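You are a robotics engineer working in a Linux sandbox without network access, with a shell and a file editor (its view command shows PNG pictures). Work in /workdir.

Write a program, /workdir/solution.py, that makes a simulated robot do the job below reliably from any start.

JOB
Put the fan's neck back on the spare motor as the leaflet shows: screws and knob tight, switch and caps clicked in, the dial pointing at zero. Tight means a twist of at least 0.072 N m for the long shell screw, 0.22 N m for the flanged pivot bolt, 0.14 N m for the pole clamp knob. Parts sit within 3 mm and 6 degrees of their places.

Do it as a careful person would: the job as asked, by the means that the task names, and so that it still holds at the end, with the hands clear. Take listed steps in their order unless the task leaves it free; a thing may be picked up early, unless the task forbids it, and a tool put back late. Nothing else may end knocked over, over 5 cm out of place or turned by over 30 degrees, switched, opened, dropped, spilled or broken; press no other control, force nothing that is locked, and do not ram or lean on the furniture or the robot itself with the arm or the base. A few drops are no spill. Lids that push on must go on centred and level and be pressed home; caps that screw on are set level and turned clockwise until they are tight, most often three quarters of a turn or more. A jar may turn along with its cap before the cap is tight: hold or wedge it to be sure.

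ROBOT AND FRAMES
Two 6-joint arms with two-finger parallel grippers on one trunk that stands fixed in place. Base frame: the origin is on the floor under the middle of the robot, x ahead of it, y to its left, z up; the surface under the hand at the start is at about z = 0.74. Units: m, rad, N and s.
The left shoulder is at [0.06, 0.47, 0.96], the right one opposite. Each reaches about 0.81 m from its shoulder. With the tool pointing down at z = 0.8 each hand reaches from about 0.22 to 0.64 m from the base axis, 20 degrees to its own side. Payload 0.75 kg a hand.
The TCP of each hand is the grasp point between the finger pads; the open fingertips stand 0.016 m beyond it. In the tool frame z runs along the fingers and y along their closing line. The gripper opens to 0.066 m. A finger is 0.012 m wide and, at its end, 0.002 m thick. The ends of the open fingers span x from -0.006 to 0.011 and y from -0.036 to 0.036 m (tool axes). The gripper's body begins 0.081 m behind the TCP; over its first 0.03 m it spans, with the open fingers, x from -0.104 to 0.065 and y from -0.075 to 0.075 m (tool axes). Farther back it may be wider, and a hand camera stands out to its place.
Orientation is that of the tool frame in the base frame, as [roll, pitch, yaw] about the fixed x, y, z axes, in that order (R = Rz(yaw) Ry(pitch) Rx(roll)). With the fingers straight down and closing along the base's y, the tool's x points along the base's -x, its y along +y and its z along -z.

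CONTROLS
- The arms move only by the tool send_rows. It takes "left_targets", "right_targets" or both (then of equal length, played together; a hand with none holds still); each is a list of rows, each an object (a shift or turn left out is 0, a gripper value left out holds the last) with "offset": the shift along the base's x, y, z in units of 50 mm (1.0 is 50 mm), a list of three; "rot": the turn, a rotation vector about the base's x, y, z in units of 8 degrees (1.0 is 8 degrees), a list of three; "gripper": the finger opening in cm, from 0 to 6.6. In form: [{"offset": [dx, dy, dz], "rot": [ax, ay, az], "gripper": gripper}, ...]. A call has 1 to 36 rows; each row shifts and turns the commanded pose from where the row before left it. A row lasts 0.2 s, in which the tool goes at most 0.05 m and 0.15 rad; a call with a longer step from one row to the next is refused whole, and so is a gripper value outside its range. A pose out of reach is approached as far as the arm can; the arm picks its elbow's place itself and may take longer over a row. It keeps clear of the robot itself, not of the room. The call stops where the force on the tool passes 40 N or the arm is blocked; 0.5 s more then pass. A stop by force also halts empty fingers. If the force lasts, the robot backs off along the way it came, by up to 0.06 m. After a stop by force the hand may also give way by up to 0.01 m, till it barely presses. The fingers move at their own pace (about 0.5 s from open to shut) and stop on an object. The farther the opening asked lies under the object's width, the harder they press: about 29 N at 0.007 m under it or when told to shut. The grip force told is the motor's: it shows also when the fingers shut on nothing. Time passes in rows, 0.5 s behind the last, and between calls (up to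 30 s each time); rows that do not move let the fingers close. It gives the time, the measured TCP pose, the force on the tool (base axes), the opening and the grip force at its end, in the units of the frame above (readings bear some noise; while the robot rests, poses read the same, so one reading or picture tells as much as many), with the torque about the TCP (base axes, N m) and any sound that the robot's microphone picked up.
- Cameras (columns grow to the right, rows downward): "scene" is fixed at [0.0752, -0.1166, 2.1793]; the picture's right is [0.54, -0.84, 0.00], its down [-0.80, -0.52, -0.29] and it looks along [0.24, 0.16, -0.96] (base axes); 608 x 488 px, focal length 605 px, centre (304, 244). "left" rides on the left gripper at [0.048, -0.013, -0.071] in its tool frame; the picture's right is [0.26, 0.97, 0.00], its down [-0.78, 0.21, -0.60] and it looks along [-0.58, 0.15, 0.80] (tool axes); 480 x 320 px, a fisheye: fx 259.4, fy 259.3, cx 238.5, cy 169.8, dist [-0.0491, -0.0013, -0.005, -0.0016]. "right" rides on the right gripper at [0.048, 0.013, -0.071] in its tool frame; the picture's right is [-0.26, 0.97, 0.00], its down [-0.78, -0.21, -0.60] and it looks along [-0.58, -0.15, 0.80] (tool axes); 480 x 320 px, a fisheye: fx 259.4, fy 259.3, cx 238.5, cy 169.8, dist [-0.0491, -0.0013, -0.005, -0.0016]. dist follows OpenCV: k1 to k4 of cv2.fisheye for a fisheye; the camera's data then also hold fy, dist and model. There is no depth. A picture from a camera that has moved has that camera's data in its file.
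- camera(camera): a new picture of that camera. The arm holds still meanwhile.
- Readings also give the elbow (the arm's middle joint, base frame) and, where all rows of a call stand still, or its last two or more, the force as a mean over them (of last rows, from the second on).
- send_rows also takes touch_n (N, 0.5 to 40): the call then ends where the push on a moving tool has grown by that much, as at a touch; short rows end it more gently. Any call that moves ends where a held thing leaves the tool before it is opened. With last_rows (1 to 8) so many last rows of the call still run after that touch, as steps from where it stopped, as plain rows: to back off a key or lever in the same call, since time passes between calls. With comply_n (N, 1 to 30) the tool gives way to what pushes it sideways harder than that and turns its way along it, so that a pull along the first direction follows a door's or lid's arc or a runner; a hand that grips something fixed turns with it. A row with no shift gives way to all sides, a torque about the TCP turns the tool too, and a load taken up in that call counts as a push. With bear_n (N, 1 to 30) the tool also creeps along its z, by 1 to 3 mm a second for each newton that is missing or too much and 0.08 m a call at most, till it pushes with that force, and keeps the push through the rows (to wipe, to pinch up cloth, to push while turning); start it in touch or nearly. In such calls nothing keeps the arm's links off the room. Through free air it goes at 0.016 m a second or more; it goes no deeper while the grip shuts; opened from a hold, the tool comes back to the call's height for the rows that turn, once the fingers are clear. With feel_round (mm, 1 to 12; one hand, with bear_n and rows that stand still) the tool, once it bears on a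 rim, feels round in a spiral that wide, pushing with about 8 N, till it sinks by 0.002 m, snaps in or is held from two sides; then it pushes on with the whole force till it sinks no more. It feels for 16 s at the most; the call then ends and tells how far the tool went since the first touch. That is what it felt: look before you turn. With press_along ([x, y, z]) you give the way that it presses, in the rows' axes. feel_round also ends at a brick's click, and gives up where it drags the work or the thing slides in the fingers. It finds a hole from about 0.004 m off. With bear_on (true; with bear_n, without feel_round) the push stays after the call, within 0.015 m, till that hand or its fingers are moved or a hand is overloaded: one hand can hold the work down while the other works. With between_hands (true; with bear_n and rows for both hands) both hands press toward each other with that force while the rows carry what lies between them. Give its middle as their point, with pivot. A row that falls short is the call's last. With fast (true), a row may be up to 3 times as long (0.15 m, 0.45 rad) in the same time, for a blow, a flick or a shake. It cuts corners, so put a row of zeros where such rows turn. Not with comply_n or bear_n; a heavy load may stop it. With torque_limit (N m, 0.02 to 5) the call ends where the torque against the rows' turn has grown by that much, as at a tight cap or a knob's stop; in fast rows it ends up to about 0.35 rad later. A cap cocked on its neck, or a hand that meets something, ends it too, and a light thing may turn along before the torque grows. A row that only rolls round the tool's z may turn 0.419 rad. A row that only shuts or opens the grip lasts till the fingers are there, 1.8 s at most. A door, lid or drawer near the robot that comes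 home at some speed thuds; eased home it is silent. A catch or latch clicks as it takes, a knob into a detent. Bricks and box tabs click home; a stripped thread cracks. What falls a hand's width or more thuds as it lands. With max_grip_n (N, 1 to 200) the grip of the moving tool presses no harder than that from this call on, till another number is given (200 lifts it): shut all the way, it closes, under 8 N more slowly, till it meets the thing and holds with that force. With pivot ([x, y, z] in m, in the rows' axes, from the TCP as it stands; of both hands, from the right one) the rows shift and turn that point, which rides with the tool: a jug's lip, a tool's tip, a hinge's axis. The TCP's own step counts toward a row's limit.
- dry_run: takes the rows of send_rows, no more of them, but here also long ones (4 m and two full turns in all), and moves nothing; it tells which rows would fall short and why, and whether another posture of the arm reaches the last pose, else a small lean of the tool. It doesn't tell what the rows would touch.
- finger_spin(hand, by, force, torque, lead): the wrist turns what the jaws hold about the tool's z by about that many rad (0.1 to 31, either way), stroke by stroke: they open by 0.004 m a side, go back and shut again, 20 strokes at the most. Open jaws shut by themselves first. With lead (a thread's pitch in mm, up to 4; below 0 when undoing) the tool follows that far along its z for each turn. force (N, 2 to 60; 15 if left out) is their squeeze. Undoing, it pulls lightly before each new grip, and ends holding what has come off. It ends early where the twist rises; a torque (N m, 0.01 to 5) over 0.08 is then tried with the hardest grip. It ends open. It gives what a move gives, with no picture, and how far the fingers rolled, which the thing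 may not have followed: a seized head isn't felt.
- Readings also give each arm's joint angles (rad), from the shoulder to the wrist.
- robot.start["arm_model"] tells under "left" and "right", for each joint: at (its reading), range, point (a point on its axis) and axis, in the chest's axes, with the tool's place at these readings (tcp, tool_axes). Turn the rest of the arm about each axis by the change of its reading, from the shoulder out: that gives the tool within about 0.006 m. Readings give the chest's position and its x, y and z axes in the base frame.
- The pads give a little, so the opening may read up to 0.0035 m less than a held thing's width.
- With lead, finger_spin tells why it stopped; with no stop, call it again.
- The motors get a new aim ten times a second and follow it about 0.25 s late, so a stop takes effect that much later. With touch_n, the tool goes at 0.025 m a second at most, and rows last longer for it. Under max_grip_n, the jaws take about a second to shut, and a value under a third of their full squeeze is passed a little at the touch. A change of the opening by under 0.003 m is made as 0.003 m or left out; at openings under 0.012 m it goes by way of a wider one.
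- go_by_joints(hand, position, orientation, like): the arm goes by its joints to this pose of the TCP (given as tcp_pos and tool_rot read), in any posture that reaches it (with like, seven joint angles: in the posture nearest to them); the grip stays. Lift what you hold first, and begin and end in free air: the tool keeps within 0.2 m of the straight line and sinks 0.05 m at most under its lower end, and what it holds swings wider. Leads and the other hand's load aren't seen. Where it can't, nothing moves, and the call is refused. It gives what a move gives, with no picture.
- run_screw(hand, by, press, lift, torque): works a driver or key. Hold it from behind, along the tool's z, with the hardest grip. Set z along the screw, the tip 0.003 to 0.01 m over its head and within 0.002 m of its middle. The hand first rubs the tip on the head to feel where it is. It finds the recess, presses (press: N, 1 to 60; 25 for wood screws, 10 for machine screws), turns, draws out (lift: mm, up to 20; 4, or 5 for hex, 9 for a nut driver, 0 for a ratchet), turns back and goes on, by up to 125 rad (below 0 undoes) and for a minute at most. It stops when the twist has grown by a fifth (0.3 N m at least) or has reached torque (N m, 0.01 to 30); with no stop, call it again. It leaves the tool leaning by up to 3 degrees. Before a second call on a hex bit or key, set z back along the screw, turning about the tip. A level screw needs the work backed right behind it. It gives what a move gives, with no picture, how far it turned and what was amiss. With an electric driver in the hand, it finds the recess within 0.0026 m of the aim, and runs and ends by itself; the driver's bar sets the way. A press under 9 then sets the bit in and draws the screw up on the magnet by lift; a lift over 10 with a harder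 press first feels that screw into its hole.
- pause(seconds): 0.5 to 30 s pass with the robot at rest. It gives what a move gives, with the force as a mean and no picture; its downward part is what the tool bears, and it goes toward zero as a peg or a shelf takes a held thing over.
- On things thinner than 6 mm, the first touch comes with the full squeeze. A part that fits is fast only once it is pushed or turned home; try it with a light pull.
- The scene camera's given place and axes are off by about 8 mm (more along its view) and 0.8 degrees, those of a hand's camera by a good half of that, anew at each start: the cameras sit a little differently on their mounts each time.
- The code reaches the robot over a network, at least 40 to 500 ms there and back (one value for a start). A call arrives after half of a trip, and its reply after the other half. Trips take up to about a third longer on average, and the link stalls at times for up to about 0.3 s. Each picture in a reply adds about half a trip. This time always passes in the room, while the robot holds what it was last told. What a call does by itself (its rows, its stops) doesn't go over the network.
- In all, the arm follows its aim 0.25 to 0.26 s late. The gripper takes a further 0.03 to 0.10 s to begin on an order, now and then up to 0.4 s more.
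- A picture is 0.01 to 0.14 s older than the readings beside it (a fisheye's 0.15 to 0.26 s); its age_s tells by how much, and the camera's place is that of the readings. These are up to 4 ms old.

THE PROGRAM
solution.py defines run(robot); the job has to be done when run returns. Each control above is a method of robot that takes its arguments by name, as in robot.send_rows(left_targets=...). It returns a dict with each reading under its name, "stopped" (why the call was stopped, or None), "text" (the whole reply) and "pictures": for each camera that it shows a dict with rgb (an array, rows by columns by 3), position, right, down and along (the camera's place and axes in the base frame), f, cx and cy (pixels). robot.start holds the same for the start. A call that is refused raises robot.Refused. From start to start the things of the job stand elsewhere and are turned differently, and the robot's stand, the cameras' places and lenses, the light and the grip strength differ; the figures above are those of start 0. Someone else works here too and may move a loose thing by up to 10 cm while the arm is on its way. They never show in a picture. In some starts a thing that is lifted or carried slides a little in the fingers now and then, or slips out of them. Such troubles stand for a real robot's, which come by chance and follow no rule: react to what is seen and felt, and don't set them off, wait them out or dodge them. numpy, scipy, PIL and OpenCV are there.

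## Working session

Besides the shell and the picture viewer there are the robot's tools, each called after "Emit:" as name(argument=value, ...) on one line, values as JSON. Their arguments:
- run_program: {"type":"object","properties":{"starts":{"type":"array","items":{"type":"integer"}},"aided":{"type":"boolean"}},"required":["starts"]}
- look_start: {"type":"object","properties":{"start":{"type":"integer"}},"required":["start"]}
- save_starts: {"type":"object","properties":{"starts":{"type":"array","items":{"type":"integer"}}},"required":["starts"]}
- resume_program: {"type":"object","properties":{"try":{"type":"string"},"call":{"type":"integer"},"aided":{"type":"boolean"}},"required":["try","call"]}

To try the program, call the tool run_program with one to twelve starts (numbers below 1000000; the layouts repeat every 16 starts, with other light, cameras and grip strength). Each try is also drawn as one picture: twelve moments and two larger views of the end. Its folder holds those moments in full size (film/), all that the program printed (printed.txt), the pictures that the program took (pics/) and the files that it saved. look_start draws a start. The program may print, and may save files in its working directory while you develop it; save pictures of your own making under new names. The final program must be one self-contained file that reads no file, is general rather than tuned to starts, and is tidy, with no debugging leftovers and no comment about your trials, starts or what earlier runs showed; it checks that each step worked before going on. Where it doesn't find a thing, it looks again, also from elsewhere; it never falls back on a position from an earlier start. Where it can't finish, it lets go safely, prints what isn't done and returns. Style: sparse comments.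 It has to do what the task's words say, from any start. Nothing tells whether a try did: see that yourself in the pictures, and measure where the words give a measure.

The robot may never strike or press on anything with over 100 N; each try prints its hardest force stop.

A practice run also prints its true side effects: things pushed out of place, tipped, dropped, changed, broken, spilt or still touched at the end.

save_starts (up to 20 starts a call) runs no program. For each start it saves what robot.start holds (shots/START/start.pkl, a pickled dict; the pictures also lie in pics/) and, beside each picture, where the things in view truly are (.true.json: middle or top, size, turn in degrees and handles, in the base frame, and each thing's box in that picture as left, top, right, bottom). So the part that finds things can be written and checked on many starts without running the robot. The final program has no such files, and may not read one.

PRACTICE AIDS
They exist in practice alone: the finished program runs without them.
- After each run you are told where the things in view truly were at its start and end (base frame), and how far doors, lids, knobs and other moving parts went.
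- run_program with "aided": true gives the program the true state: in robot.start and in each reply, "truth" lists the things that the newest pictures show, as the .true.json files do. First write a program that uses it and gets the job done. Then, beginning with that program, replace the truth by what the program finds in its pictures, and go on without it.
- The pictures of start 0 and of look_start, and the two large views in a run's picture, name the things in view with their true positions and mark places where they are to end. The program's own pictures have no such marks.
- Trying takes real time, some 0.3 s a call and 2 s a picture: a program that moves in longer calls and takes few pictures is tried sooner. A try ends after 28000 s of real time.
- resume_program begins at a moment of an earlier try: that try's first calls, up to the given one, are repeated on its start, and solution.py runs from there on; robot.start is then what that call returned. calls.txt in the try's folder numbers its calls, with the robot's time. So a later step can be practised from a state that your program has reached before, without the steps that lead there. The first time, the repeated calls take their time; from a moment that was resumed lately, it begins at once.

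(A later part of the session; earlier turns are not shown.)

View /tmp/a.png

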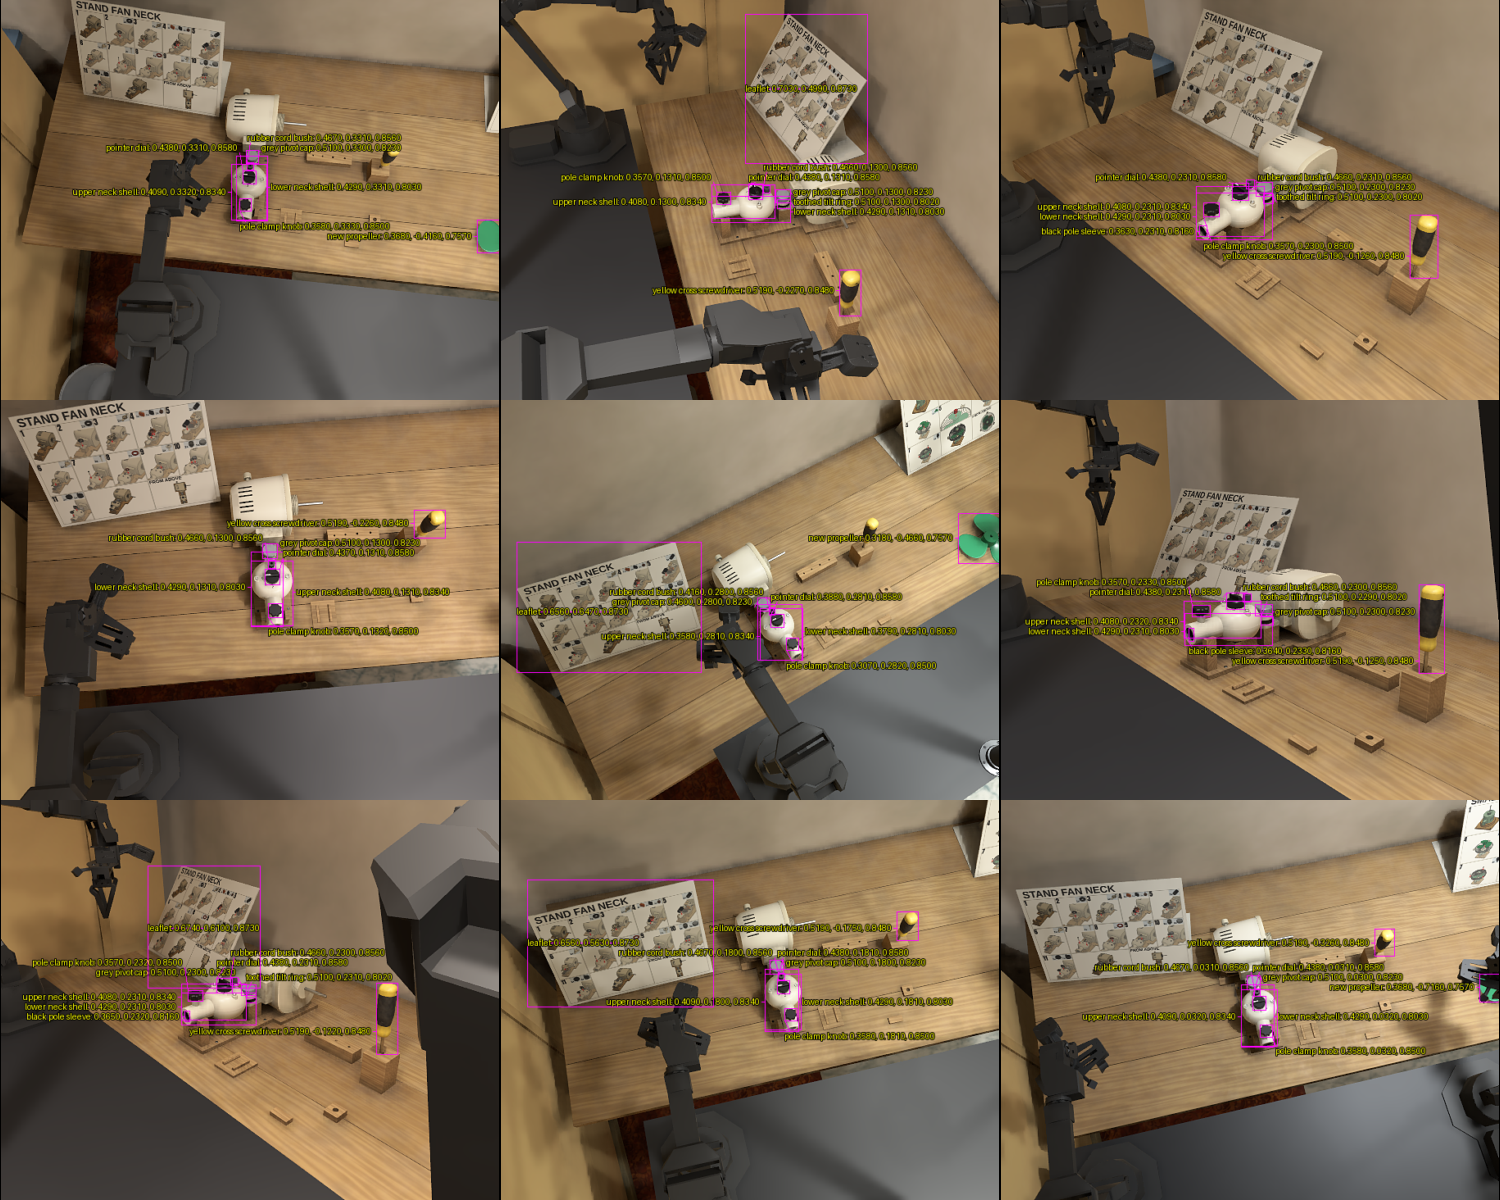

